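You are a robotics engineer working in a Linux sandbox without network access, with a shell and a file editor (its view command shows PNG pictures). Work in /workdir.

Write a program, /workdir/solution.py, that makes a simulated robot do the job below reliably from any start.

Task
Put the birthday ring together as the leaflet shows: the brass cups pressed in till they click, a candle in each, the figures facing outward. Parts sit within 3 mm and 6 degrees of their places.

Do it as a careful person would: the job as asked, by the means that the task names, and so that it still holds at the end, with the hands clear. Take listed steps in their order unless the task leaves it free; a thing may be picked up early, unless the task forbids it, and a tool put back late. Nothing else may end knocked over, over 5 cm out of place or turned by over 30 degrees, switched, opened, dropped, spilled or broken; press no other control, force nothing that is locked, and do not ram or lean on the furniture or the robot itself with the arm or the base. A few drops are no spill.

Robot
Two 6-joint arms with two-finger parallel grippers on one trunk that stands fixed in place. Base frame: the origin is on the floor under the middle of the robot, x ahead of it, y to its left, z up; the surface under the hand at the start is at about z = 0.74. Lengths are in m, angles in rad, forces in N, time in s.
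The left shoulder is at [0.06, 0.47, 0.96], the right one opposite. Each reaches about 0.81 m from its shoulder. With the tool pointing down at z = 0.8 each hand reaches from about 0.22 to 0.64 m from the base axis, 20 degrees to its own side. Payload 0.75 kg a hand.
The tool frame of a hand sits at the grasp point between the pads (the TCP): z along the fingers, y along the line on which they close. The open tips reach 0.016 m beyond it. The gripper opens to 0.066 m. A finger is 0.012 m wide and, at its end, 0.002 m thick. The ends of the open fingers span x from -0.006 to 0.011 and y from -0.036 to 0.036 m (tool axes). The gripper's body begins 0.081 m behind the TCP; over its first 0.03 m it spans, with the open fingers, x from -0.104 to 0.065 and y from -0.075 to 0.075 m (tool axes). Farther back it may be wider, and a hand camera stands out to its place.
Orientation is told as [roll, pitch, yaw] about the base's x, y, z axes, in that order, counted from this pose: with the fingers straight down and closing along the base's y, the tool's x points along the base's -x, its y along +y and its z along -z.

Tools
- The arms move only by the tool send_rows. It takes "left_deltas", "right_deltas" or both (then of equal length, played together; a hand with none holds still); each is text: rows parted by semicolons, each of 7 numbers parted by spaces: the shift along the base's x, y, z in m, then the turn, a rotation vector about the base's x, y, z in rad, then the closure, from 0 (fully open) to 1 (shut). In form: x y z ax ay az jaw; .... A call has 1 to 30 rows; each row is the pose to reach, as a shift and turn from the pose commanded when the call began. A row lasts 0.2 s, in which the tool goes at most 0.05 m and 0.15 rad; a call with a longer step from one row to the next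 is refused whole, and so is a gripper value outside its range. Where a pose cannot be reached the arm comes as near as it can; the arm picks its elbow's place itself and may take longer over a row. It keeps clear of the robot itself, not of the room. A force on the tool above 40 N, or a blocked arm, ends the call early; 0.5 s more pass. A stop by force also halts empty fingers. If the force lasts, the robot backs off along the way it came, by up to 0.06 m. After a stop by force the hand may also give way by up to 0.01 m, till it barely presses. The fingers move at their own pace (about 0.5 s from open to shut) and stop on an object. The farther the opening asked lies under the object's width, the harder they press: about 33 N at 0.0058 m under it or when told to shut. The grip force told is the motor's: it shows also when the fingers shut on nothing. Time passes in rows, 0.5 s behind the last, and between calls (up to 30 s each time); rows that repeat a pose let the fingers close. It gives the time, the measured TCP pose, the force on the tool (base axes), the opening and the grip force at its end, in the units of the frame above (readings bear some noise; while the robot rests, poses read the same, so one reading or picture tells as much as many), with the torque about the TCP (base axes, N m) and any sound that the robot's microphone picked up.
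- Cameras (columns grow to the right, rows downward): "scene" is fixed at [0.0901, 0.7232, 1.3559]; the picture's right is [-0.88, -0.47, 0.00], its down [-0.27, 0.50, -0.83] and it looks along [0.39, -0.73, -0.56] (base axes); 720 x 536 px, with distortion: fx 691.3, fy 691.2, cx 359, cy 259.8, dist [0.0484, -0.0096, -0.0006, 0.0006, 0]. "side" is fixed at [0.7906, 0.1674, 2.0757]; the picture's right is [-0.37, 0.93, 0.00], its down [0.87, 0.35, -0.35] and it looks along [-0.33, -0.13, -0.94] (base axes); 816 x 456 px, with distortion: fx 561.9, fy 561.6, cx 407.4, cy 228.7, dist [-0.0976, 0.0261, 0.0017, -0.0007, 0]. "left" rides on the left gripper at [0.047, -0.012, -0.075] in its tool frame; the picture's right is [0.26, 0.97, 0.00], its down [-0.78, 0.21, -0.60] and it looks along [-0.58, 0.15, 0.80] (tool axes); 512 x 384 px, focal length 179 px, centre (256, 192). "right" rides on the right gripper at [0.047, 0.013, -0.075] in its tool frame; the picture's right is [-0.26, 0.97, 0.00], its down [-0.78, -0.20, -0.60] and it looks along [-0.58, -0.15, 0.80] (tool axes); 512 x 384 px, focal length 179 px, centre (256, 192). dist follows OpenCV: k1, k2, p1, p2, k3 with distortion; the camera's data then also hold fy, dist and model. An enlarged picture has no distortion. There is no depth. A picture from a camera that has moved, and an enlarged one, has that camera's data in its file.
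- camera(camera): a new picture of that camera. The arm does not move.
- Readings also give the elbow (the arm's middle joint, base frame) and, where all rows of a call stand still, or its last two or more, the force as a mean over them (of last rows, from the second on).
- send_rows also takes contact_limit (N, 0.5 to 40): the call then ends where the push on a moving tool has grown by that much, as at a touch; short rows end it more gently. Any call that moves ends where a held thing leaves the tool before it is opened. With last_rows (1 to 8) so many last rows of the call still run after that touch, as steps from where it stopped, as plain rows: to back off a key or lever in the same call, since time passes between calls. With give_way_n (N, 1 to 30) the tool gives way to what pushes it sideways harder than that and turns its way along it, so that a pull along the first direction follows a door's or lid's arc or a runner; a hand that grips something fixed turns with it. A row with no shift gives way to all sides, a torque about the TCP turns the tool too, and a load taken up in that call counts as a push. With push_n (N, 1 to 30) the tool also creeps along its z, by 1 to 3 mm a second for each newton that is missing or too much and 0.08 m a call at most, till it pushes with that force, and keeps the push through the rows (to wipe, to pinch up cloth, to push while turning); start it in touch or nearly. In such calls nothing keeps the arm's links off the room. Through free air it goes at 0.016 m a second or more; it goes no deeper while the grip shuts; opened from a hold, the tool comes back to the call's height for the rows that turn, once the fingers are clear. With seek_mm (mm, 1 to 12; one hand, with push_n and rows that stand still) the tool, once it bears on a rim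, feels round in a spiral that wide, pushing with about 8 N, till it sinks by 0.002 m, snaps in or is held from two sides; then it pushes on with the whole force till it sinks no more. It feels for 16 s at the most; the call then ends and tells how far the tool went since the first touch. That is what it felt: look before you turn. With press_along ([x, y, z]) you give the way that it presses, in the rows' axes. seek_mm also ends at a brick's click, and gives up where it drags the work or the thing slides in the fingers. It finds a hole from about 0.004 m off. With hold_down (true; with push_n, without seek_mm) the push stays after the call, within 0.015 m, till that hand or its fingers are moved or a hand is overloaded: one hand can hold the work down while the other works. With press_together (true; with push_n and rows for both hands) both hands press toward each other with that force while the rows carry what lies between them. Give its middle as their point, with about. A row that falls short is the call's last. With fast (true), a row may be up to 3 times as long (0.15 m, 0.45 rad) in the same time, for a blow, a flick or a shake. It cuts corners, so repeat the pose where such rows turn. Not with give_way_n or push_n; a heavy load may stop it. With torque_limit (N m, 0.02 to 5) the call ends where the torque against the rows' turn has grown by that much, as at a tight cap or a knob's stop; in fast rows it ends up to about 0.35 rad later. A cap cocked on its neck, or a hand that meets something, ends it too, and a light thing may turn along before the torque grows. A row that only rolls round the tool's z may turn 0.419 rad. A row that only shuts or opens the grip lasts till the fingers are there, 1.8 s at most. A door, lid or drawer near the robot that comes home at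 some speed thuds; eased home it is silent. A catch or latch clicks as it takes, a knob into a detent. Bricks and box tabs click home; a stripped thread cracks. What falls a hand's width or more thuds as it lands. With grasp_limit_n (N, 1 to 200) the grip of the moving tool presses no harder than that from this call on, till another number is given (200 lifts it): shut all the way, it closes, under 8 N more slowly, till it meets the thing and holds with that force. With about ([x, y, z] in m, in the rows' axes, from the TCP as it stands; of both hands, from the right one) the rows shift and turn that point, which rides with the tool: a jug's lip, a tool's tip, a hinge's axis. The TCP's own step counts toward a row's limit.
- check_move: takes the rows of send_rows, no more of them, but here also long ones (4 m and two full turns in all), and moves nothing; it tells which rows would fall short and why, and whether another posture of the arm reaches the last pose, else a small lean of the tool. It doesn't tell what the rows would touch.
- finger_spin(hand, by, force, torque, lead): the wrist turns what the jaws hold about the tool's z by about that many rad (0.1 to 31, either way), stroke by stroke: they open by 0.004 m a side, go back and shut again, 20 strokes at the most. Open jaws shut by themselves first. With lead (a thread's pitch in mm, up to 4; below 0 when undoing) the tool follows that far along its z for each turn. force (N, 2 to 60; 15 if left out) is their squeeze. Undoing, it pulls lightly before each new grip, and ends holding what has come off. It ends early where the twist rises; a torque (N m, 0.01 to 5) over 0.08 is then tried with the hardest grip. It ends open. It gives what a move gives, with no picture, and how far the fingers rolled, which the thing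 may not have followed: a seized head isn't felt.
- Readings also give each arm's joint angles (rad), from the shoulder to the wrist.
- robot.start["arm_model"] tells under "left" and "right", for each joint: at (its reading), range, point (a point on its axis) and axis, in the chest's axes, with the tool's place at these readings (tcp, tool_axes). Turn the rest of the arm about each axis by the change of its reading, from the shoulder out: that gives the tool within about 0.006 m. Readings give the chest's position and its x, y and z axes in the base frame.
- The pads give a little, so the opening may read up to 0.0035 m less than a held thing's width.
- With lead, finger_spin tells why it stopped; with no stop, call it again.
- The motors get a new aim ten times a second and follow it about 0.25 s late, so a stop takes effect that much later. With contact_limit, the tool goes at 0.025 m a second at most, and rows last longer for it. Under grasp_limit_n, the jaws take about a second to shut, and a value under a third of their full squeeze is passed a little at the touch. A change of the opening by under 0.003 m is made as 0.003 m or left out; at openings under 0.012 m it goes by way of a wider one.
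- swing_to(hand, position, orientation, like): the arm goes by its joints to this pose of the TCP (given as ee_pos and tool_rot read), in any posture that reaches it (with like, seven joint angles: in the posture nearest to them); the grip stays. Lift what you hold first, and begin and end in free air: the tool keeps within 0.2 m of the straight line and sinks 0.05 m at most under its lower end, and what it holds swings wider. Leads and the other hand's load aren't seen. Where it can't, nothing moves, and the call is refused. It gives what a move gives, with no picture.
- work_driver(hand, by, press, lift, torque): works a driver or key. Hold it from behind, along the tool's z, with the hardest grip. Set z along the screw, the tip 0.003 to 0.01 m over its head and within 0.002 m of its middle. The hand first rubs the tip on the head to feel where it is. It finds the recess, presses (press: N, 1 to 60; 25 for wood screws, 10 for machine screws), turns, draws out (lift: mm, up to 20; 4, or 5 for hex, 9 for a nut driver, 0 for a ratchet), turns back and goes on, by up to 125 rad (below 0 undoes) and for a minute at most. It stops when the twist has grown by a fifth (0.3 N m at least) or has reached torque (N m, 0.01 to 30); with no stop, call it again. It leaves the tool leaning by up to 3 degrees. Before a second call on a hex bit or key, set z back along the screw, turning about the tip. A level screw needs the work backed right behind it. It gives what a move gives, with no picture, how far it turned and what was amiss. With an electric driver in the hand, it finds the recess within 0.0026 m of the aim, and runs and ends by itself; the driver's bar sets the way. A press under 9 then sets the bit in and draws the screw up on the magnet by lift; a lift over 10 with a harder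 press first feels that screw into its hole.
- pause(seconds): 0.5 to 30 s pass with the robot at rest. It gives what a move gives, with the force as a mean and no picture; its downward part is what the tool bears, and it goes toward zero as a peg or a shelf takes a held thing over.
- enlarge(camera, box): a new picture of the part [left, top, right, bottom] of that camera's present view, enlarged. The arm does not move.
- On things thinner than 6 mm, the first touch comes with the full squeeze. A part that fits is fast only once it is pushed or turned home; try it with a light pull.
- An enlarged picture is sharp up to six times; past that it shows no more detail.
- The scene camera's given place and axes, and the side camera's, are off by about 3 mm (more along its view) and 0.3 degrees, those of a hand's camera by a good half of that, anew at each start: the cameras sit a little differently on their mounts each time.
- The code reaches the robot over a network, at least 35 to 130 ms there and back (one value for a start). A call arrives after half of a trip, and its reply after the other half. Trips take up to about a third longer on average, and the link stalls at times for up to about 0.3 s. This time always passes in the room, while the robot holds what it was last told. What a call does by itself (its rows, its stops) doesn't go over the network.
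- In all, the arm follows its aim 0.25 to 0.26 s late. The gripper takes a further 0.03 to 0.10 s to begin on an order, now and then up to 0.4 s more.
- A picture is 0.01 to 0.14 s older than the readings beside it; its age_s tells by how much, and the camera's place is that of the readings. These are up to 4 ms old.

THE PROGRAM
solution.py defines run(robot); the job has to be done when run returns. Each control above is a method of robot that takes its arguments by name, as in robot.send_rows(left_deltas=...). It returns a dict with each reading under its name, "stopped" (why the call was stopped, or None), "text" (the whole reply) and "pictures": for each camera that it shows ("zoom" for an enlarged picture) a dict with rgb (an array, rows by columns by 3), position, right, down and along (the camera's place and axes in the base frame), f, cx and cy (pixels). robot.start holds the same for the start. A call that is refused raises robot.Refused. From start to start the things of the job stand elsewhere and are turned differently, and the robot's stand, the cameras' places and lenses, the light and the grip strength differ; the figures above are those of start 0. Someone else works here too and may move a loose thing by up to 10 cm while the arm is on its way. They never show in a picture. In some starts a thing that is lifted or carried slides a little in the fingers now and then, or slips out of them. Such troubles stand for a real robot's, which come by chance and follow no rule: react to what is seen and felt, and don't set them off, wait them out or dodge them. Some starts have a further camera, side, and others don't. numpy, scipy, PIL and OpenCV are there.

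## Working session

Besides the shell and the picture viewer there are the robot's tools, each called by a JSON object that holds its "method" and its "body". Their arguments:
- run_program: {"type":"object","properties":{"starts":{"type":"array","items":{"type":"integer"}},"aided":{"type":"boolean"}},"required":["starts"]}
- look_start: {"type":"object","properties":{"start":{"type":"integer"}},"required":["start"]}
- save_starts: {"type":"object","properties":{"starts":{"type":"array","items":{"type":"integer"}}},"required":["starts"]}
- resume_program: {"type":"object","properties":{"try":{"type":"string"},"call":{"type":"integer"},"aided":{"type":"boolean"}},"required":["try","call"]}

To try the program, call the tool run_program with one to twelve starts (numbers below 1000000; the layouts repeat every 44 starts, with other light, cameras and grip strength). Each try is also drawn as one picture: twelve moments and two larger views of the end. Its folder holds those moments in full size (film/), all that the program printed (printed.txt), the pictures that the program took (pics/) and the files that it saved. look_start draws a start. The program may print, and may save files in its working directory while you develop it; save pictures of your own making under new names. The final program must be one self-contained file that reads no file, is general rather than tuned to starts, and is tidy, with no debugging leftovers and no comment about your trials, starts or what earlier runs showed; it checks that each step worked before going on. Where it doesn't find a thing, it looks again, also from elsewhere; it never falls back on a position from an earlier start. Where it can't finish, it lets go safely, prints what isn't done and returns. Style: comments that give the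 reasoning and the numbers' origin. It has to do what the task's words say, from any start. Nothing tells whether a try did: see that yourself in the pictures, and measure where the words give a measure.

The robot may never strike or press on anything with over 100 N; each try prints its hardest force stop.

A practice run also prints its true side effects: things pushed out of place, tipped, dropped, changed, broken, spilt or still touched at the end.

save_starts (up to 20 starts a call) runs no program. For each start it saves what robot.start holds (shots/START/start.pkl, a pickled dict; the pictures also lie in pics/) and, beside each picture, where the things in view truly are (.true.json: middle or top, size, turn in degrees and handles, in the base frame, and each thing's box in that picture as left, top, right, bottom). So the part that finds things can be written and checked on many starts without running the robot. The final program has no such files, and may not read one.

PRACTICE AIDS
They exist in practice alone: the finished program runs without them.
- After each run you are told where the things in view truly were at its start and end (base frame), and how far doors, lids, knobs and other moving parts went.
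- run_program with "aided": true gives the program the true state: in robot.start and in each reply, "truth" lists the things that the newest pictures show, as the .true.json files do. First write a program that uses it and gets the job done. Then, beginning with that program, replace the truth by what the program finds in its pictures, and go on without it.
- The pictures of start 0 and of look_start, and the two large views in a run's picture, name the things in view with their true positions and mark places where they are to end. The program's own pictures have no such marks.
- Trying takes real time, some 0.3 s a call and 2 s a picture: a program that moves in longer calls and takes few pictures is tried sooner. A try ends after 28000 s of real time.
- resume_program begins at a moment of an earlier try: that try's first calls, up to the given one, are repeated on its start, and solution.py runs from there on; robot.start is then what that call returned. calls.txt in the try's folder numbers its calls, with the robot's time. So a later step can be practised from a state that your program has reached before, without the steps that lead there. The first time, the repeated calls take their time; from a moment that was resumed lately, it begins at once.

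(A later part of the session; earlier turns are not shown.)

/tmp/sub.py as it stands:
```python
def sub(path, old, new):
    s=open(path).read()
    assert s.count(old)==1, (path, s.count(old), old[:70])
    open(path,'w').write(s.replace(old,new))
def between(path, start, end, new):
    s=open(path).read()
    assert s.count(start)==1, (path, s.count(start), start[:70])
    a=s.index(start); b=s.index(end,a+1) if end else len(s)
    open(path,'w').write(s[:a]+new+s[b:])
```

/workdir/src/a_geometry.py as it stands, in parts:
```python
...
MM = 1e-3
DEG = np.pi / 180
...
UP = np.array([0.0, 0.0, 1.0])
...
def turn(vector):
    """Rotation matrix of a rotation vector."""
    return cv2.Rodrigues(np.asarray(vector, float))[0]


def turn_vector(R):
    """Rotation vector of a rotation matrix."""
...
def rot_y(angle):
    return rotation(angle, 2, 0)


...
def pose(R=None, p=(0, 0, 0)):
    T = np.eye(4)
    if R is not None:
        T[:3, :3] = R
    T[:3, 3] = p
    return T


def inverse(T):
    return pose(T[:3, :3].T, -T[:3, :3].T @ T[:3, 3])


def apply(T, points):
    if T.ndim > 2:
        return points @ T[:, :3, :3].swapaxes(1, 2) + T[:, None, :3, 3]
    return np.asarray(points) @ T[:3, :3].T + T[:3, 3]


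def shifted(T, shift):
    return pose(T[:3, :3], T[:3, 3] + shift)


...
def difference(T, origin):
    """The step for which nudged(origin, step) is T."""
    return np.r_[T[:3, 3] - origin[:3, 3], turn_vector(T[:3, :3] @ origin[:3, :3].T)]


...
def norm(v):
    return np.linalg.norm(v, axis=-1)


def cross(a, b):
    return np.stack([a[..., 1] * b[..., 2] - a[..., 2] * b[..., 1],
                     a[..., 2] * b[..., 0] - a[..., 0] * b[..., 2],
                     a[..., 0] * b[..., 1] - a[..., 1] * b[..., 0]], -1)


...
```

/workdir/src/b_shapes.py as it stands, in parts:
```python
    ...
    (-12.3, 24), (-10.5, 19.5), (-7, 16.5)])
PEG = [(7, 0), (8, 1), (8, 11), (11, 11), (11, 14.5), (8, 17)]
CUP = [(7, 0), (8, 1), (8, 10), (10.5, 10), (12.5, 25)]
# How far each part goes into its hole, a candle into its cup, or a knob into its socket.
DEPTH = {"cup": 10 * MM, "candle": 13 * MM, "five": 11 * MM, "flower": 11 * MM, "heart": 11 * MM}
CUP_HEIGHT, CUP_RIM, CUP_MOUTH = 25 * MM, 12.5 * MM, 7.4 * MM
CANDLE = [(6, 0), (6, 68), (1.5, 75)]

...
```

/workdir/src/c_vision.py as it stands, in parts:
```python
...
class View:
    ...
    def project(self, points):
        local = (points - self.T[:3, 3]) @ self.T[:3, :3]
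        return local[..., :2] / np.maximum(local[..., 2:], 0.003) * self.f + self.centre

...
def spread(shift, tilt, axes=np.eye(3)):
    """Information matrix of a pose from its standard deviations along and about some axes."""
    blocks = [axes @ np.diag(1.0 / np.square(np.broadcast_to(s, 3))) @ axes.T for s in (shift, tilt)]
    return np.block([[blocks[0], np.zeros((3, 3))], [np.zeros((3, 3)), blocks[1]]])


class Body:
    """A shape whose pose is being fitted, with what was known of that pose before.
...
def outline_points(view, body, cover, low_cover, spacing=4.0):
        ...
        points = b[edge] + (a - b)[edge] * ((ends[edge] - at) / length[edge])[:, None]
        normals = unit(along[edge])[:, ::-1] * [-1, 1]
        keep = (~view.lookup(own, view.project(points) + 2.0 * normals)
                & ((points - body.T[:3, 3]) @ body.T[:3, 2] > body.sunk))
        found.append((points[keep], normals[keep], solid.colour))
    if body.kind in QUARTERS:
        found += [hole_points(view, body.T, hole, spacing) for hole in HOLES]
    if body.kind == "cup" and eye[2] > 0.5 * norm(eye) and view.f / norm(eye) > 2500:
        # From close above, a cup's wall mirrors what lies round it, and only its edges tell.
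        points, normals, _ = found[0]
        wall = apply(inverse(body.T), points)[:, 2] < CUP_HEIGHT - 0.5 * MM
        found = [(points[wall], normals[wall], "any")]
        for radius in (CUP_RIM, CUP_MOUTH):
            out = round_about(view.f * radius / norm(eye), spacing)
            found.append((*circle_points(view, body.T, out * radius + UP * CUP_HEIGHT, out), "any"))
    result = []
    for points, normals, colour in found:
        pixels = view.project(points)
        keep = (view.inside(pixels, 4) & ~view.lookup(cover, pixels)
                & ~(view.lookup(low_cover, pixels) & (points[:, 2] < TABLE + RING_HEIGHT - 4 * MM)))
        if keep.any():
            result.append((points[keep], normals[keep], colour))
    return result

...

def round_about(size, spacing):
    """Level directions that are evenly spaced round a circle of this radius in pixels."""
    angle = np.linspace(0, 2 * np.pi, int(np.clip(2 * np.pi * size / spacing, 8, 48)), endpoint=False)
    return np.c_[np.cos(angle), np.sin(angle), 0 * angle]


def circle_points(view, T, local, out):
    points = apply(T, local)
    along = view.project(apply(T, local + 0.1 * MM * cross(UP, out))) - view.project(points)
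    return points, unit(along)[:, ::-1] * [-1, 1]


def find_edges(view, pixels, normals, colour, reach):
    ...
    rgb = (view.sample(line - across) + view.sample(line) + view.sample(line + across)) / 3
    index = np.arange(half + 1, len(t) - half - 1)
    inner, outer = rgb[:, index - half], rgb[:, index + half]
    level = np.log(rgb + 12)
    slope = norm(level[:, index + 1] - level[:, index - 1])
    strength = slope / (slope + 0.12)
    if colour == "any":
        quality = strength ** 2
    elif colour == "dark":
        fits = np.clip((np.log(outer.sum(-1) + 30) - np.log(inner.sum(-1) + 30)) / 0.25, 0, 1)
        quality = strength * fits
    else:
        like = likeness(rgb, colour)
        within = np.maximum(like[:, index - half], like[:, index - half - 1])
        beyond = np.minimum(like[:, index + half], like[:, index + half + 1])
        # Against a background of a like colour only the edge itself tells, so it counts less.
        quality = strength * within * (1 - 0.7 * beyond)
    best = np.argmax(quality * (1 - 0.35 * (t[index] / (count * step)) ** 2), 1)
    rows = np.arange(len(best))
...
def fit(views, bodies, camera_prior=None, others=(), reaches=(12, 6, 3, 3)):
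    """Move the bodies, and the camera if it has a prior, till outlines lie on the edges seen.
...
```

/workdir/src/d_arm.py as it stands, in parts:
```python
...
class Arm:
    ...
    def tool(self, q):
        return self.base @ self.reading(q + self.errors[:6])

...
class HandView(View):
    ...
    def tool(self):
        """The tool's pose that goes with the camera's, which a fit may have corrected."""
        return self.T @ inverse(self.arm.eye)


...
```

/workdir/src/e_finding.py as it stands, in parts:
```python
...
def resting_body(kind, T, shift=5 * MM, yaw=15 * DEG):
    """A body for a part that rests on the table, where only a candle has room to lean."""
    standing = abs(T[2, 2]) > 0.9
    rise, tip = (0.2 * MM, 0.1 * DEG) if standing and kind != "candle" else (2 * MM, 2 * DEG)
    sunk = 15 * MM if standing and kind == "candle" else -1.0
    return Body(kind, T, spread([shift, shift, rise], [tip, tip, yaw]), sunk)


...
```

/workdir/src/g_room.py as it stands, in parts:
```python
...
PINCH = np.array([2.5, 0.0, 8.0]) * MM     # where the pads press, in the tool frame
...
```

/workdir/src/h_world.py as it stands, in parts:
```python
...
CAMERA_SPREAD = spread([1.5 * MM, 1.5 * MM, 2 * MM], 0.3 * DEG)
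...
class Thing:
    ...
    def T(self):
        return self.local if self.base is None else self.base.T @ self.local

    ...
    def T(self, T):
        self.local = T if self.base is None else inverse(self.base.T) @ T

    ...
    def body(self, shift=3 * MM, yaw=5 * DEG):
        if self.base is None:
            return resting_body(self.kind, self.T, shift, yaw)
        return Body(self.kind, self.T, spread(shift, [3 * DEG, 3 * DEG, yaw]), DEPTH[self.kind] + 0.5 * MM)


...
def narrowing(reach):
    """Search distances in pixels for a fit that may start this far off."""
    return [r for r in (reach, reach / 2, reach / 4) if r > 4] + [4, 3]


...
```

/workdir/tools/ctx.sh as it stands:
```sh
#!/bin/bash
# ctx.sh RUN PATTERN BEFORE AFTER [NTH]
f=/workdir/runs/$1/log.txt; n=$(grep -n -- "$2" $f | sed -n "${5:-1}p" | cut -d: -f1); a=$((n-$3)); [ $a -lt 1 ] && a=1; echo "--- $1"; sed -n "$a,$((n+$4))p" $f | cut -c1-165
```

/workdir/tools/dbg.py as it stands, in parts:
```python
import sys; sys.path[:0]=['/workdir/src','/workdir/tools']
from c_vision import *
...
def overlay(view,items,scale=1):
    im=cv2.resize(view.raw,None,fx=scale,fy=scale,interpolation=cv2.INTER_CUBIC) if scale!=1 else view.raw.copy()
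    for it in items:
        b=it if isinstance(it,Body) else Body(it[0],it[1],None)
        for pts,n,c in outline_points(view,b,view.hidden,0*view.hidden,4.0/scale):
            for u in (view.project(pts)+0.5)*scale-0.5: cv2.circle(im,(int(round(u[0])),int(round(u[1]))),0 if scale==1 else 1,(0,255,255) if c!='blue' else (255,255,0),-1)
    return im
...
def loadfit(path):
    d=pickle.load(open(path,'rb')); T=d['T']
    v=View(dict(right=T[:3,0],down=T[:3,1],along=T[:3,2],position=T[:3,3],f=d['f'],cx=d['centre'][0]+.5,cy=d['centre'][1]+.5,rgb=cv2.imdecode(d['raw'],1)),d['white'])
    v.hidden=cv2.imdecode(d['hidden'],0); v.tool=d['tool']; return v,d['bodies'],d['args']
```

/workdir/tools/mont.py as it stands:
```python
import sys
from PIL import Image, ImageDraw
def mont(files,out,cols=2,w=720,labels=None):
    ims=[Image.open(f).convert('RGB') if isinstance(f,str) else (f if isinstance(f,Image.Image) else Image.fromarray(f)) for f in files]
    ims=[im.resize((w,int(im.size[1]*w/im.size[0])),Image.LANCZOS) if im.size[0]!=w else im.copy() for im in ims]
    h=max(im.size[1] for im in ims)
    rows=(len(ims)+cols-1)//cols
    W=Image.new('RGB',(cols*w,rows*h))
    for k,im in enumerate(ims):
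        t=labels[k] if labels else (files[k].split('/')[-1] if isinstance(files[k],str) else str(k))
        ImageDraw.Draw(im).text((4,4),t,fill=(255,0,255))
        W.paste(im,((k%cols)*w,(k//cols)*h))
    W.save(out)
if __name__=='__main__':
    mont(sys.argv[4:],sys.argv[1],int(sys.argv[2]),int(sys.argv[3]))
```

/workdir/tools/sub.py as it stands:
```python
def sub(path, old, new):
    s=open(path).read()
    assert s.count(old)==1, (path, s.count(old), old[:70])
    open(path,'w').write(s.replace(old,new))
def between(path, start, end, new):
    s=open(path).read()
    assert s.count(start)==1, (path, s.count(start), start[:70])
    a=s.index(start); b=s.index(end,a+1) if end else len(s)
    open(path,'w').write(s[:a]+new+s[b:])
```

View /tmp/m.png

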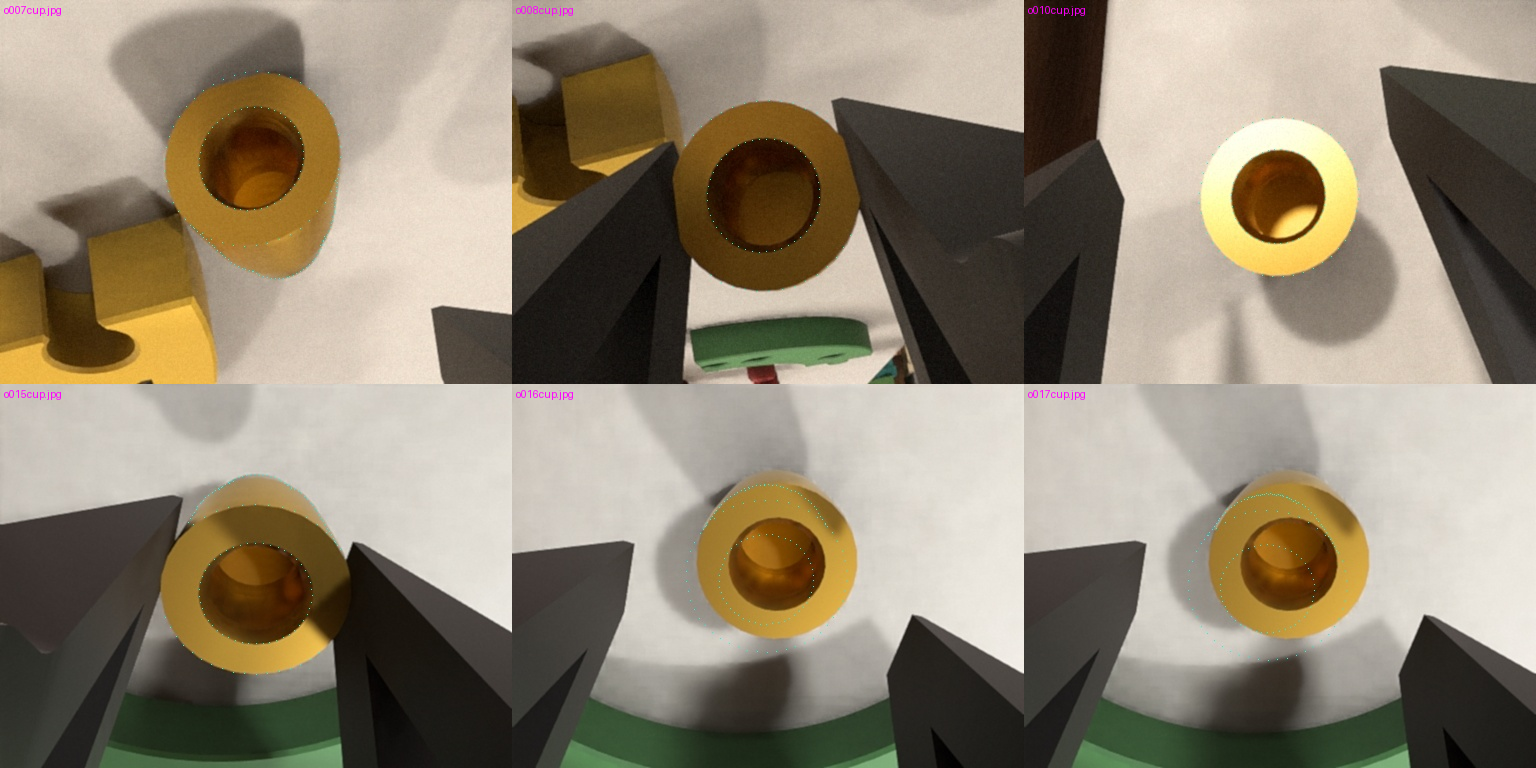

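```bash
cd /workdir; cp -r src /tmp/src_old; cat > /tmp/p1.py <<'E'
import sys; sys.path[:0]=['/workdir/tools']
from sub import *
b='/workdir/src/b_shapes.py'
sub(b,'"candle": 13 * MM','"candle": 15 * MM')
sub(b,'''CUP_HEIGHT, CUP_RIM, CUP_MOUTH = 25 * MM, 12.5 * MM, 7.4 * MM
CANDLE = [(6, 0), (6, 68), (1.5, 75)]''','''CUP_HEIGHT = 25 * MM
CUP_RIM, CUP_MOUTH, CUP_FLOOR = 12.5 * MM, 7.4 * MM, 6.3 * MM     # radii
CANDLE = [(5, 0), (6, 1.2), (6, 72), (2, 80)]''')
sub(b,'''PEG = [(7, 0)''','''# Turned parts are given by their radius at each height.
PEG = [(7, 0)''')
c='/workdir/src/c_vision.py'
between(c,'''        # From close above, a cup's wall mirrors''','''    result = []''','''        found = cup_points(view, body.T, *found[0][:2], spacing)
''')
sub(c,'''def round_about(size, spacing):''','''def cup_points(view, T, points, normals, spacing):
    """From close above, a cup's wall mirrors what lies round it, so only its edges tell: the rim,
    the mouth of its dark bore, and what shows of the bore's lighter floor, which gives the tilt."""
    eye = apply(inverse(T), view.T[:3, 3])
    wall = apply(inverse(T), points)[:, 2] < CUP_HEIGHT - 0.5 * MM
    found = [(points[wall], normals[wall], "any")]
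    for radius, depth, colour in ((CUP_RIM, 0, "any"), (CUP_MOUTH, 0, "dark"), (CUP_FLOOR, DEPTH["candle"], "light")):
        out = round_about(view.f * radius / norm(eye), spacing)
        local = out * radius + UP * (CUP_HEIGHT - depth)
        at_mouth = local + (eye - local) * depth / (eye[2] - local[0, 2])
        shown = (norm(at_mouth[:, :2]) < CUP_MOUTH - 0.6 * MM) | (depth == 0)
        found.append((*circle_points(view, T, local[shown], out[shown]), colour))
    return found


def round_about(size, spacing):''')
sub(c,'''    elif colour == "dark":
        fits = np.clip((np.log(outer.sum(-1) + 30) - np.log(inner.sum(-1) + 30)) / 0.25, 0, 1)
        quality = strength * fits''','''    elif colour in ("dark", "light"):
        darker = np.log(outer.sum(-1) + 30) - np.log(inner.sum(-1) + 30)
        quality = strength * np.clip(darker / (0.25 if colour == "dark" else -0.15), 0, 1)''')
E
python3 /tmp/p1.py; cat > /tmp/t3.py <<'E'
import sys; sys.path[:0]=[sys.argv[1],'/workdir/tools']
import c_vision
from h_world import *
from dbg import loadfit
import glob,re,copy,pickle
rng=np.random.default_rng(0); rows=[]; base=[]
for f in sorted(glob.glob('runs/026_start[0-5]/o*cup.jpg')):
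    v,b,a=loadfit(re.sub(r'o(\d+)cup.jpg',r'v\1.pkl',f))
    if len(b)!=1 or a[0] is None: continue
    T0=v.T.copy(); fit([v],b,*a)
    base.append(b[0].score)
    if b[0].score<0.7: continue
    true=v.T@inverse(T0); Tt=inverse(true)@b[0].T
    for d in (3,5,8,16):
      for k in range(2):
        ang=rng.uniform(0,7); T=shifted(Tt,d*MM*np.array([np.cos(ang),np.sin(ang),0]))
        for shift in (4*MM,10*MM):
            v.T=T0.copy(); bb=resting_body('cup',T,shift,5*DEG)
            fit([v],[bb],CAMERA_SPREAD,a[1],narrowing(shift*v.f/v.depth(T[:3,3])))
            if bb.score>0.7: break
        got=T0@inverse(v.T)@bb.T
        top=lambda T:v.project(apply(T,UP*.02))
        v.T=T0; err=norm(top(got)-top(Tt))/v.f*.13
        rows.append((d,err*1000,bb.score))
r=np.array(rows); print('base',np.percentile(base,[0,10,25,50]).round(2),len(base))
for d in (3,5,8,16):
    x=r[r[:,0]==d]; ok=x[:,1]<1; print(d,'ok',ok.mean().round(2),'min ok score',x[ok,2].min(initial=1).round(2),'wrong scores',np.sort(x[~ok,2])[::-1][:6].round(2))
E
python3 /tmp/t3.py /tmp/src_old & python3 /tmp/t3.py /workdir/src > /tmp/o2; wait; cat /tmp/o2
```

```text
base [0.   0.75 0.99 1.  ] 46
3 ok 1.0 min ok score 0.77 wrong scores []
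5 ok 0.51 min ok score 0.97 wrong scores [0.59 0.54 0.53 0.51 0.49 0.49]
8 ok 0.01 min ok score 0.99 wrong scores [0.77 0.56 0.53 0.51 0.5  0.5 ]
16 ok 0.0 min ok score 1.0 wrong scores [0.53 0.45 0.41 0.4  0.38 0.37]
base [0.   0.64 0.91 0.97] 46
3 ok 1.0 min ok score 0.79 wrong scores []
5 ok 0.55 min ok score 0.79 wrong scores [0.51 0.47 0.45 0.42 0.41 0.39]
8 ok 0.01 min ok score 0.99 wrong scores [0.48 0.39 0.38 0.38 0.38 0.36]
16 ok 0.0 min ok score 1.0 wrong scores [0.43 0.41 0.32 0.3  0.29 0.28]
```

```bash
cd /workdir; cat > /tmp/t4.py <<'E'
import sys; sys.path[:0]=['/workdir/src','/workdir/tools']
from h_world import *
from dbg import loadfit,overlay
from mont import mont
import glob,re
res=[]
for f in sorted(glob.glob('runs/026_start[0-5]/o*cup.jpg')):
    v,b,a=loadfit(re.sub(r'o(\d+)cup.jpg',r'v\1.pkl',f))
    fit([v],b,*a); res.append((b[-1].score,f,overlay(v,b[-1:]),len(b),a[0] is None,difference(b[-1].T,b[-1].before)*1000))
res.sort(key=lambda r:r[0]); print(len(res),np.array([r[0] for r in res[:40]]).round(2))
sel=[r for r in res if r[0]>0.5][:9]
mont([r[2] for r in sel],'/tmp/m.png',3,512,[f'{r[1][9:]} {r[0]:.2f}' for r in sel])
held=np.array([r[5] for r in res if r[4]]); print('held tilt change rms',np.sqrt((held[:,3:5]**2).sum(1)).round(0))
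E
rm -f /tmp/m.png; python3 /tmp/t4.py
```

```text
152 [0.   0.01 0.2  0.34 0.5  0.72 0.75 0.76 0.77 0.78 0.78 0.79 0.79 0.79 0.79 0.8  0.8  0.81 0.82 0.82 0.82 0.82 0.83 0.84 0.85 0.87 0.87 0.87 0.87 0.88 0.88 0.88 0.88 0.88 0.88 0.89 0.89 0.89 0.89
 0.89]
held tilt change rms [ 9.  7. 21. 31. 34. 41.  5.  6. 17. 32.  3.  8. 43. 18.  7. 12. 13. 43.  7. 10.  4. 14. 50. 10. 14.  9. 11. 18. 24. 15.  8. 10. 13.  9.  9. 16. 13.  5.  4. 21.  9.  8.  9.  6.  4. 24.  9. 10. 19.
 19. 17.  6.  7.  6. 24.  0.  8.  8. 20. 15.  7.  8.  4. 20.  5.  4.  9.  4.  9. 15. 18.  7.  8. 17. 11. 14.]
```

View /tmp/m.png

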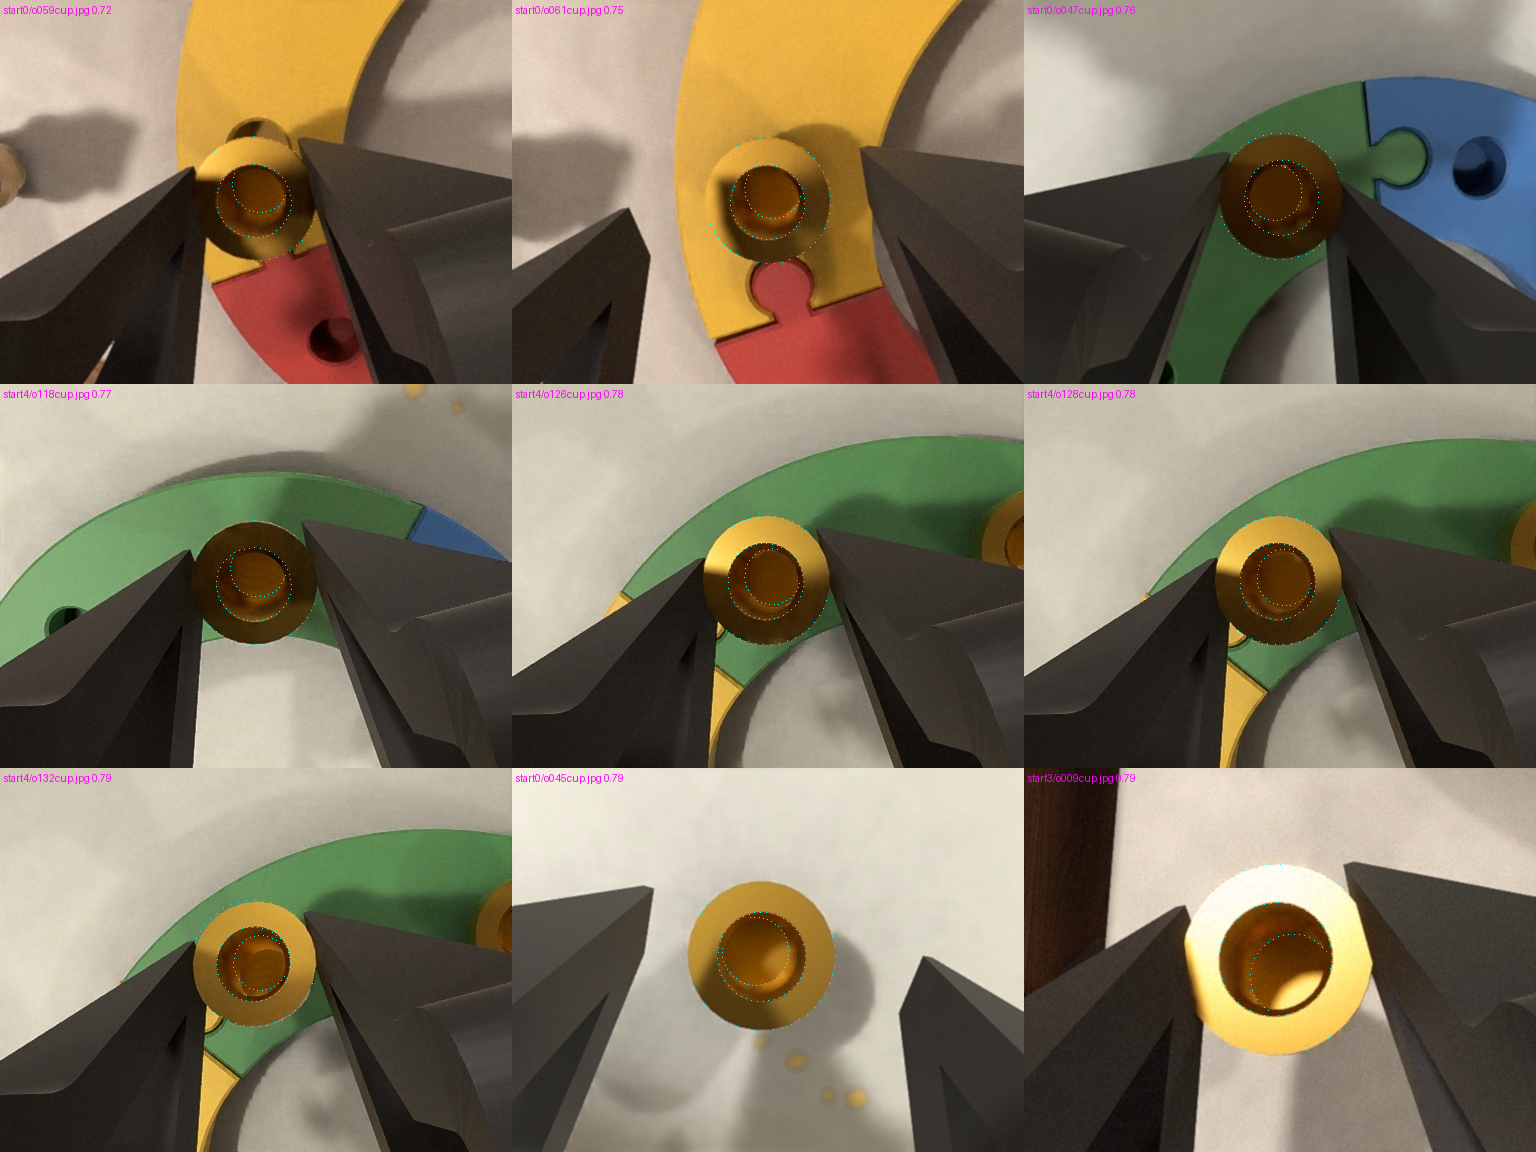

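```bash
cd /workdir; cat > /tmp/t5.py <<'E'
import sys; sys.path[:0]=['/workdir/src','/workdir/tools']
import c_vision
from h_world import *
from dbg import loadfit
import glob,re
orig=c_vision.cup_points
data=[]
for f in sorted(glob.glob('runs/026_start[0-5]/o*cup.jpg')):
    v,b,a=loadfit(re.sub(r'o(\d+)cup.jpg',r'v\1.pkl',f))
    if a[0] is None or b[-1].T[2,2]<.9: continue
    if len(b)==2: continue
    fit([v],b,*a)
    if b[-1].score>0.7: data.append((v,b[-1].T))
print(len(data))
for mode in ('none','light','any'):
    def cp(*a):
        r=orig(*a)
        return r[:3] if mode=='none' else r[:3]+[(r[3][0],r[3][1],mode)]
    c_vision.cup_points=cp
    for tilt in (0,0.06,0.15):
      for slack in (2*MM,):
        out=[];sc=[]
        for v,T in data:
            R=v.tool[:3,:3]; top=apply(T,UP*.024)
            for sgn in (1,-1):
                P=pose(None,top)@pose(turn(R[:,1]*tilt*sgn))@pose(None,-top)@T
                prior = spread([slack, 0.4 * MM, slack / 2], [0.7 * DEG, slack / 0.04, 0.7 * DEG], R)
                lever = np.eye(6); lever[:3, 3:] = cross(np.eye(3), top - P[:3, 3]).T
                b=Body('cup',P,lever.T@prior@lever); fit([v],[b],None,(),narrowing(1.5*slack*v.f/.1))
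                out.append(norm((b.T-T)[:2,3])*1000); sc.append(b.score)
        print(mode,tilt,'foot err',np.percentile(out,[50,75,90,100]).round(2),'score',np.percentile(sc,[10,50]).round(2))
E
python3 /tmp/t5.py
```

```text
40
none 0 foot err [0.06 0.19 0.29 0.42] score [0.96 0.99]
none 0.06 foot err [0.23 0.92 1.28 1.42] score [0.97 0.99]
none 0.15 foot err [2.45 3.28 3.64 4.06] score [0.75 0.89]
light 0 foot err [0.13 0.22 0.31 0.61] score [0.88 0.98]
light 0.06 foot err [0.19 0.35 0.66 2.05] score [0.87 0.98]
light 0.15 foot err [2.35 3.28 3.75 4.21] score [0.72 0.85]
any 0 foot err [0.12 0.2  0.26 0.39] score [0.97 0.99]
any 0.06 foot err [0.18 0.27 0.37 1.02] score [0.97 0.99]
any 0.15 foot err [2.31 3.28 3.74 4.14] score [0.77 0.92]
```

```bash
cd /workdir; tools/ctx.sh 026_start4 'cannot be made out' 12 1 1; grep -h -E '^   fit o[0-9]+ (candle|five|flower|heart|blue|green|yellow|red) ' runs/026_start[0-5]/log.txt | awk '{print $4}' | cut -d/ -f1 | sort -n | uniq -c | awk '{printf "%s:%s ",$2,$1}'
```

```text
--- 026_start4
   fit o82 yellow 0.49/280 [ -0.1  -0.   -0.3   2.7  -6.9 -18.4]
   fit o83 yellow 0.56/277 [ -1.   -0.5  -2.4 -17.3  28.7 -13.2]
   dip 4 calls [ 0.5  0.2  1.   3.1 -5.9  2.1] F [-0.5, 0.4, 8.2]
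   sink 2 calls, to seat 17.5 went [-1.4 -0.3 -5.7  2.9  0.8 -1.2] F [-6.7, 8.9, 10.8]
   fit o84 green 0.75/122 [-0.1 -0.2 -0.   0.1 -0.1  0.6]
   fit o85 yellow 0.46/287 [  1.7   1.2  -0.3  54.8 -92.8   2.2]
   fit o86 yellow 0.57/295 [   2.8    1.7   -0.5   74.5 -123.3  -19.7]
   dip 2 calls [ 0.2  0.2  0.  -0.6 -6.  -0.8] F [-5.0, 6.5, 6.5]
   sink 2 calls, to seat 16.6 went [-0.5 -1.1 -6.   0.9 -1.6 -3.3] F [-9.3, 13.6, 17.4]
   fit o87 green 0.86/134 [ 0.5 -0.2 -0.   0.1 -0.2  0.9]
   fit o88 yellow 0.54/278 [  1.5   0.8  -0.5  39.1 -65.4   2.2]
   fit o89 yellow 0.53/276 [  2.2   1.4  -0.6  38.  -64.8  -7.1]
PRINT Looking again, since the yellow quarter cannot be made out in the fingers.
GIVE UP holds True w 43.9
0.00:98 0.01:1 0.03:4 0.04:4 0.05:3 0.06:1 0.07:3 0.08:7 0.09:4 0.10:3 0.11:5 0.12:2 0.13:2 0.14:1 0.15:3 0.17:2 0.18:2 0.20:1 0.21:2 0.23:2 0.24:1 0.25:6 0.26:2 0.27:4 0.28:3 0.29:3 0.30:3 0.31:2 0.32:1 0.33:7 0.34:6 0.35:6 0.36:3 0.37:4 0.38:2 0.39:3 0.40:4 0.42:4 0.43:1 0.45:3 0.46:4 0.47:4 0.48:2 0.49:6 0.50:8 0.52:5 0.53:4 0.54:5 0.55:3 0.56:4 0.57:3 0.58:7 0.59:4 0.60:7 0.61:1 0.62:5 0.63:8 0.64:1 0.65:8 0.66:6 0.67:14 0.68:7 0.69:7 0.70:6 0.71:8 0.72:7 0.73:12 0.74:7 0.75:13 0.76:7 0.77:11 0.78:5 0.79:18 0.80:6 0.81:12 0.82:13 0.83:10 0.84:18 0.85:16 0.86:13 0.87:17 0.88:19 0.89:25 0.90:26 0.91:29 0.92:54 0.93:48 0.94:61 0.95:69 0.96:73 0.97:58 0.98:80 0.99:102 1.00:136 
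```

```bash
cd /workdir; tools/ctx.sh 026_start4 'fit o82 ' 22 0 1; cd runs/026_start4; rm -f /tmp/m.png; python3 ../../tools/mont.py /tmp/m.png 3 512 o07[5-9]yellow.jpg o08[0-9]yellow.jpg
```

```text
--- 026_start4
   fit o71 red 0.88/288 [-0.4 -0.3 -0.1  1.  -6.6 -6.7]
  picked w 44.9 held off [-0.3 -0.5 -0.3 -2.9 -4.5  7.9]
   fit o72 red 0.90/292 [ 0.2 -0.1 -0.1 -0.6  1.8 -2.4]
   sink 2 calls, to seat 3.1 went [ 0.5  0.4 -4.5  4.6 -1.   1.8] F [-5.0, 4.7, 22.8]
   fit o73 red 0.99/315 [ 0.2 -0.7 -0.   0.1  0.1  6.1]
STEP call 425 t 673 the green quarter ring [362.  -15.3] -150
  pick green left lean -8 w 44.0 final True [442.7 184.3] -> [433.1  25.6] elbow 1.64 1.04 
   fit o74 green 0.97/323 [0.2 0.2 0.  0.  0.4 3.2]
   fit o75 green 0.94/282 [-0.3  0.2  0.4 -5.6  5.8 -5.2]
  picked w 44.9 held off [-0.7  0.2 -0.8  6.2  5.8  4.4]
   fit o76 blue 0.99/112 [-1.3  1.2 -0.  -0.  -0.1 -3.4]
   fit o77 green 0.92/282 [-0.1 -0.  -0.3 -4.1  4.7  0.1]
   dip 3 calls [-0.7  0.5 -2.5  3.   0.7 -1. ] F [-5.5, 5.9, 5.8]
   sink 3 calls, to seat 14.8 went [ -0.7   1.4 -15.8   8.5   5.1   1.4] F [-14.2, 16.9, 13.1]
   fit o78 blue 0.97/30 [-0.2 -0.2 -0.   0.   0.  15.5] green 0.98/288 [-0.2  0.9 -0.   0.1  0.2 -6.5]
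  misfit the green quarter 0.5 mm 1.3 deg
STEP call 447 t 703 the yellow quarter ring [359.7 -14.9] -149
  pick yellow left lean 0 w 44.0 final True [318.8  20.1] -> [320.3  58.8] elbow 1.28 1.48 
   fit o79 yellow 0.95/319 [-0.7  0.9 -0.   0.3 -0.  -1.1]
   fit o80 yellow 0.93/278 [ 0.2  0.2 -0.4  2.8 -4.4  1.6]
  picked w 44.9 held off [ 1.   0.2 -0.4 -3.9  3.5 -1.5]
   fit o81 green 0.96/136 [-1.2 -0.1 -0.   0.1 -0.2  0.3]
   fit o82 yellow 0.49/280 [ -0.1  -0.   -0.3   2.7  -6.9 -18.4]
```

View /tmp/m.png

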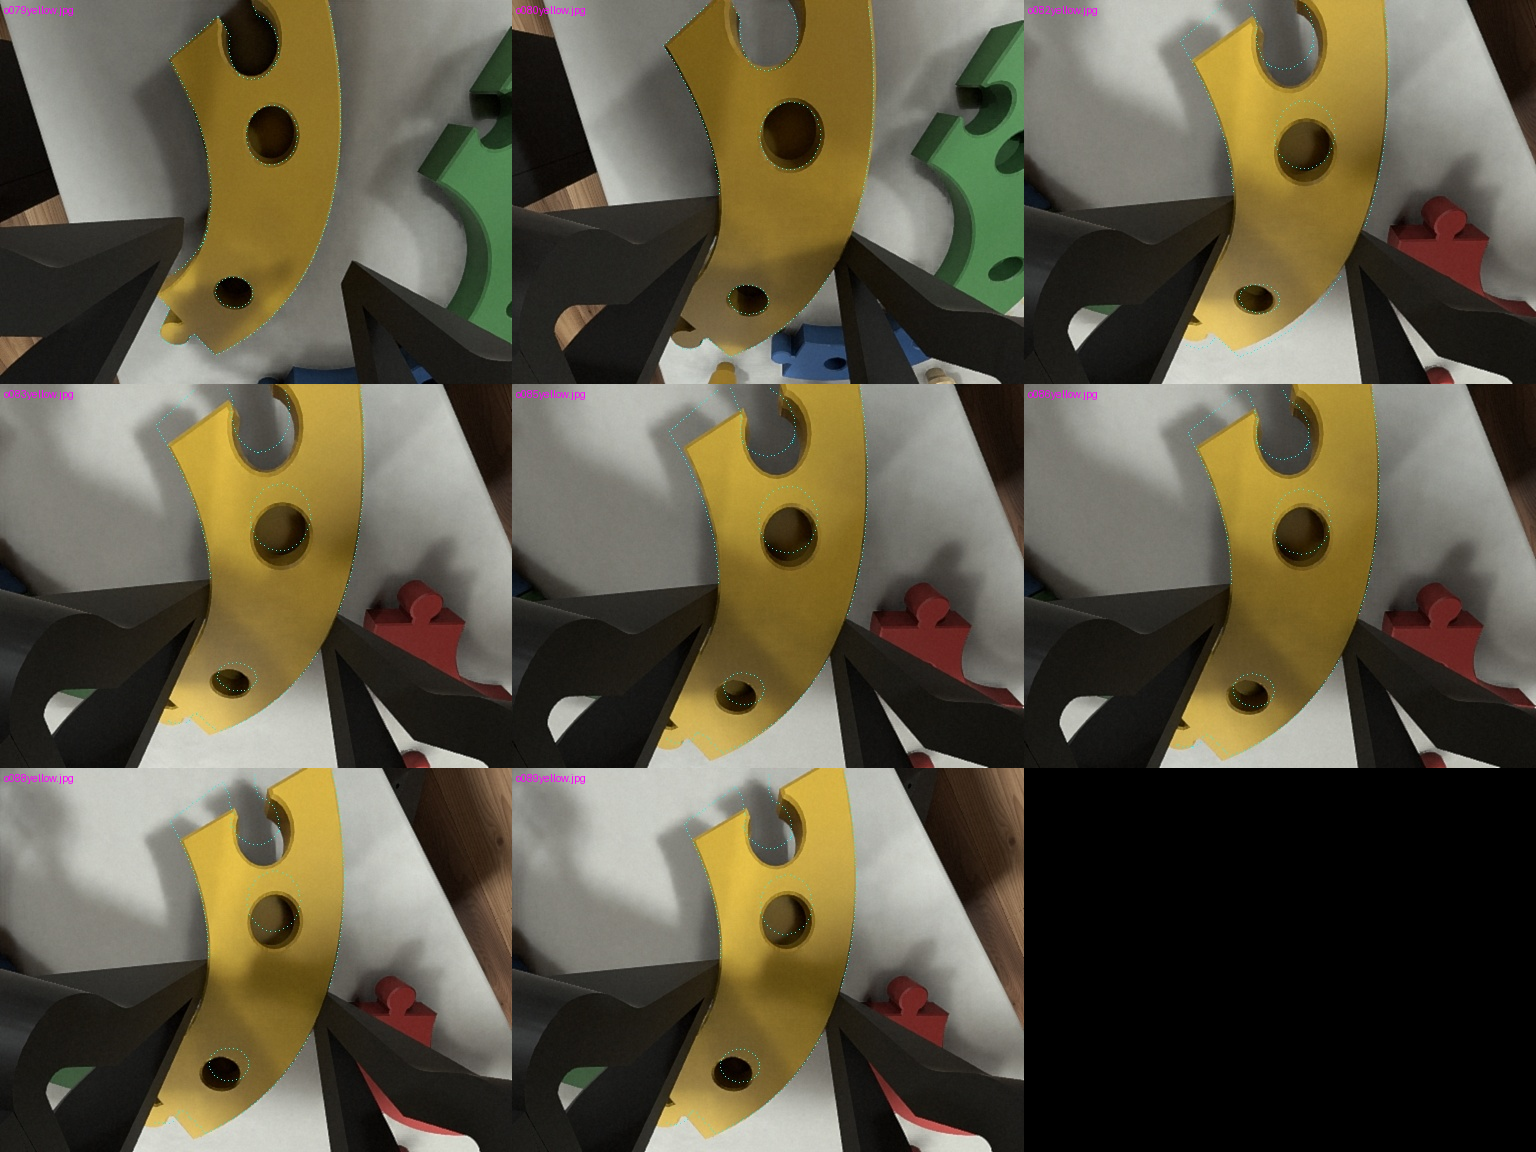

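```bash
cd /workdir; sed -i 's/(CUP_FLOOR, DEPTH\["candle"\], "light")/(CUP_FLOOR, DEPTH["candle"], "any")/' src/c_vision.py; cat > /tmp/p2.py <<'E'
import sys; sys.path[:0]=['/workdir/tools']
from sub import *
c='/workdir/src/c_vision.py'
sub(c,'''    elif colour in ("dark", "light"):
        darker = np.log(outer.sum(-1) + 30) - np.log(inner.sum(-1) + 30)
        quality = strength * np.clip(darker / (0.25 if colour == "dark" else -0.15), 0, 1)''','''    elif colour == "dark":
        fits = np.clip((np.log(outer.sum(-1) + 30) - np.log(inner.sum(-1) + 30)) / 0.25, 0, 1)
        quality = strength * fits''')
sub(c,"the mouth of its dark bore, and what shows of the bore's lighter floor, which gives the tilt.","the mouth of its dark bore, and what shows of the bore's floor, which gives the tilt.")
E
python3 /tmp/p2.py; cat > /tmp/t6.py <<'E'
import sys; sys.path[:0]=['/workdir/src','/workdir/tools']
from h_world import *
from dbg import loadfit
import itertools,time
np.set_printoptions(precision=1,suppress=True,linewidth=200)
v,b,a=loadfit('runs/026_start4/v082.pkl'); tool=v.tool; held=inverse(tool)@b[0].T
res=[];t=time.time()
for x,z,s in itertools.product((0,-4,4),(0,4),(0,-.1,.1,-.2,.2)):
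    H=pose(None,PINCH+np.array([x,0,z])*MM)@pose(rot_y(s))@pose(None,-PINCH)@held
    slack=3*MM
    prior = spread([slack, 0.4 * MM, slack], [1.5 * DEG, slack / 0.04, 1.5 * DEG], tool[:3, :3])
    lever = np.eye(6); lever[:3, 3:] = cross(np.eye(3), apply(tool, PINCH) - (tool @ H)[:3, 3]).T
    B=Body('yellow',tool@H,lever.T@prior@lever); fit([v],[B],None,(),narrowing(3*MM*v.f/.1))
    D=inverse(tool)@B.T@inverse(held)
    res.append((B.score,x,z,s,(apply(D,PINCH)-PINCH)*1000,turn_vector(D[:3,:3])*1000))
print(time.time()-t)
for r in sorted(res,key=lambda r:-r[0])[:12]: print('%.2f'%r[0],*r[1:])
E
python3 /tmp/t6.py
```

```text
0.2992386817932129
0.95 -4 4 0.1 [-4.  -0.1  2.6] [ 4.2 39.2 67.2]
0.92 -4 4 0 [-4.3 -0.1  3.2] [ 2.7 27.6 66.9]
0.88 -4 0 0 [-3.8 -0.2  2.3] [ 1.2 36.4 65.9]
0.86 -4 0 0.1 [-4.  -0.2  2. ] [ 4.  48.5 64.9]
0.75 -4 4 0.2 [-4.4 -0.1  2.4] [ 3.  82.5 58.3]
0.65 -4 0 0.2 [-4.1 -0.4  1.4] [ 5.8 84.6 55.6]
0.64 0 0 0.2 [-3.  -0.1  1.8] [ 6.4 75.9 43.2]
0.61 0 4 0 [-0.5 -0.   2.3] [ 0.3 31.6 30.4]
0.59 0 4 0.1 [-0.4  0.   2.3] [ 0.  36.4 25.6]
0.58 0 0 0.1 [-1.2 -0.   2. ] [-1.8 37.8 36.4]
0.56 4 0 0.1 [1.8 0.1 2.3] [-3.9 33.1  0.8]
0.55 4 4 0.1 [2.1 0.2 2.9] [-10.4  35.5  -3.7]
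```

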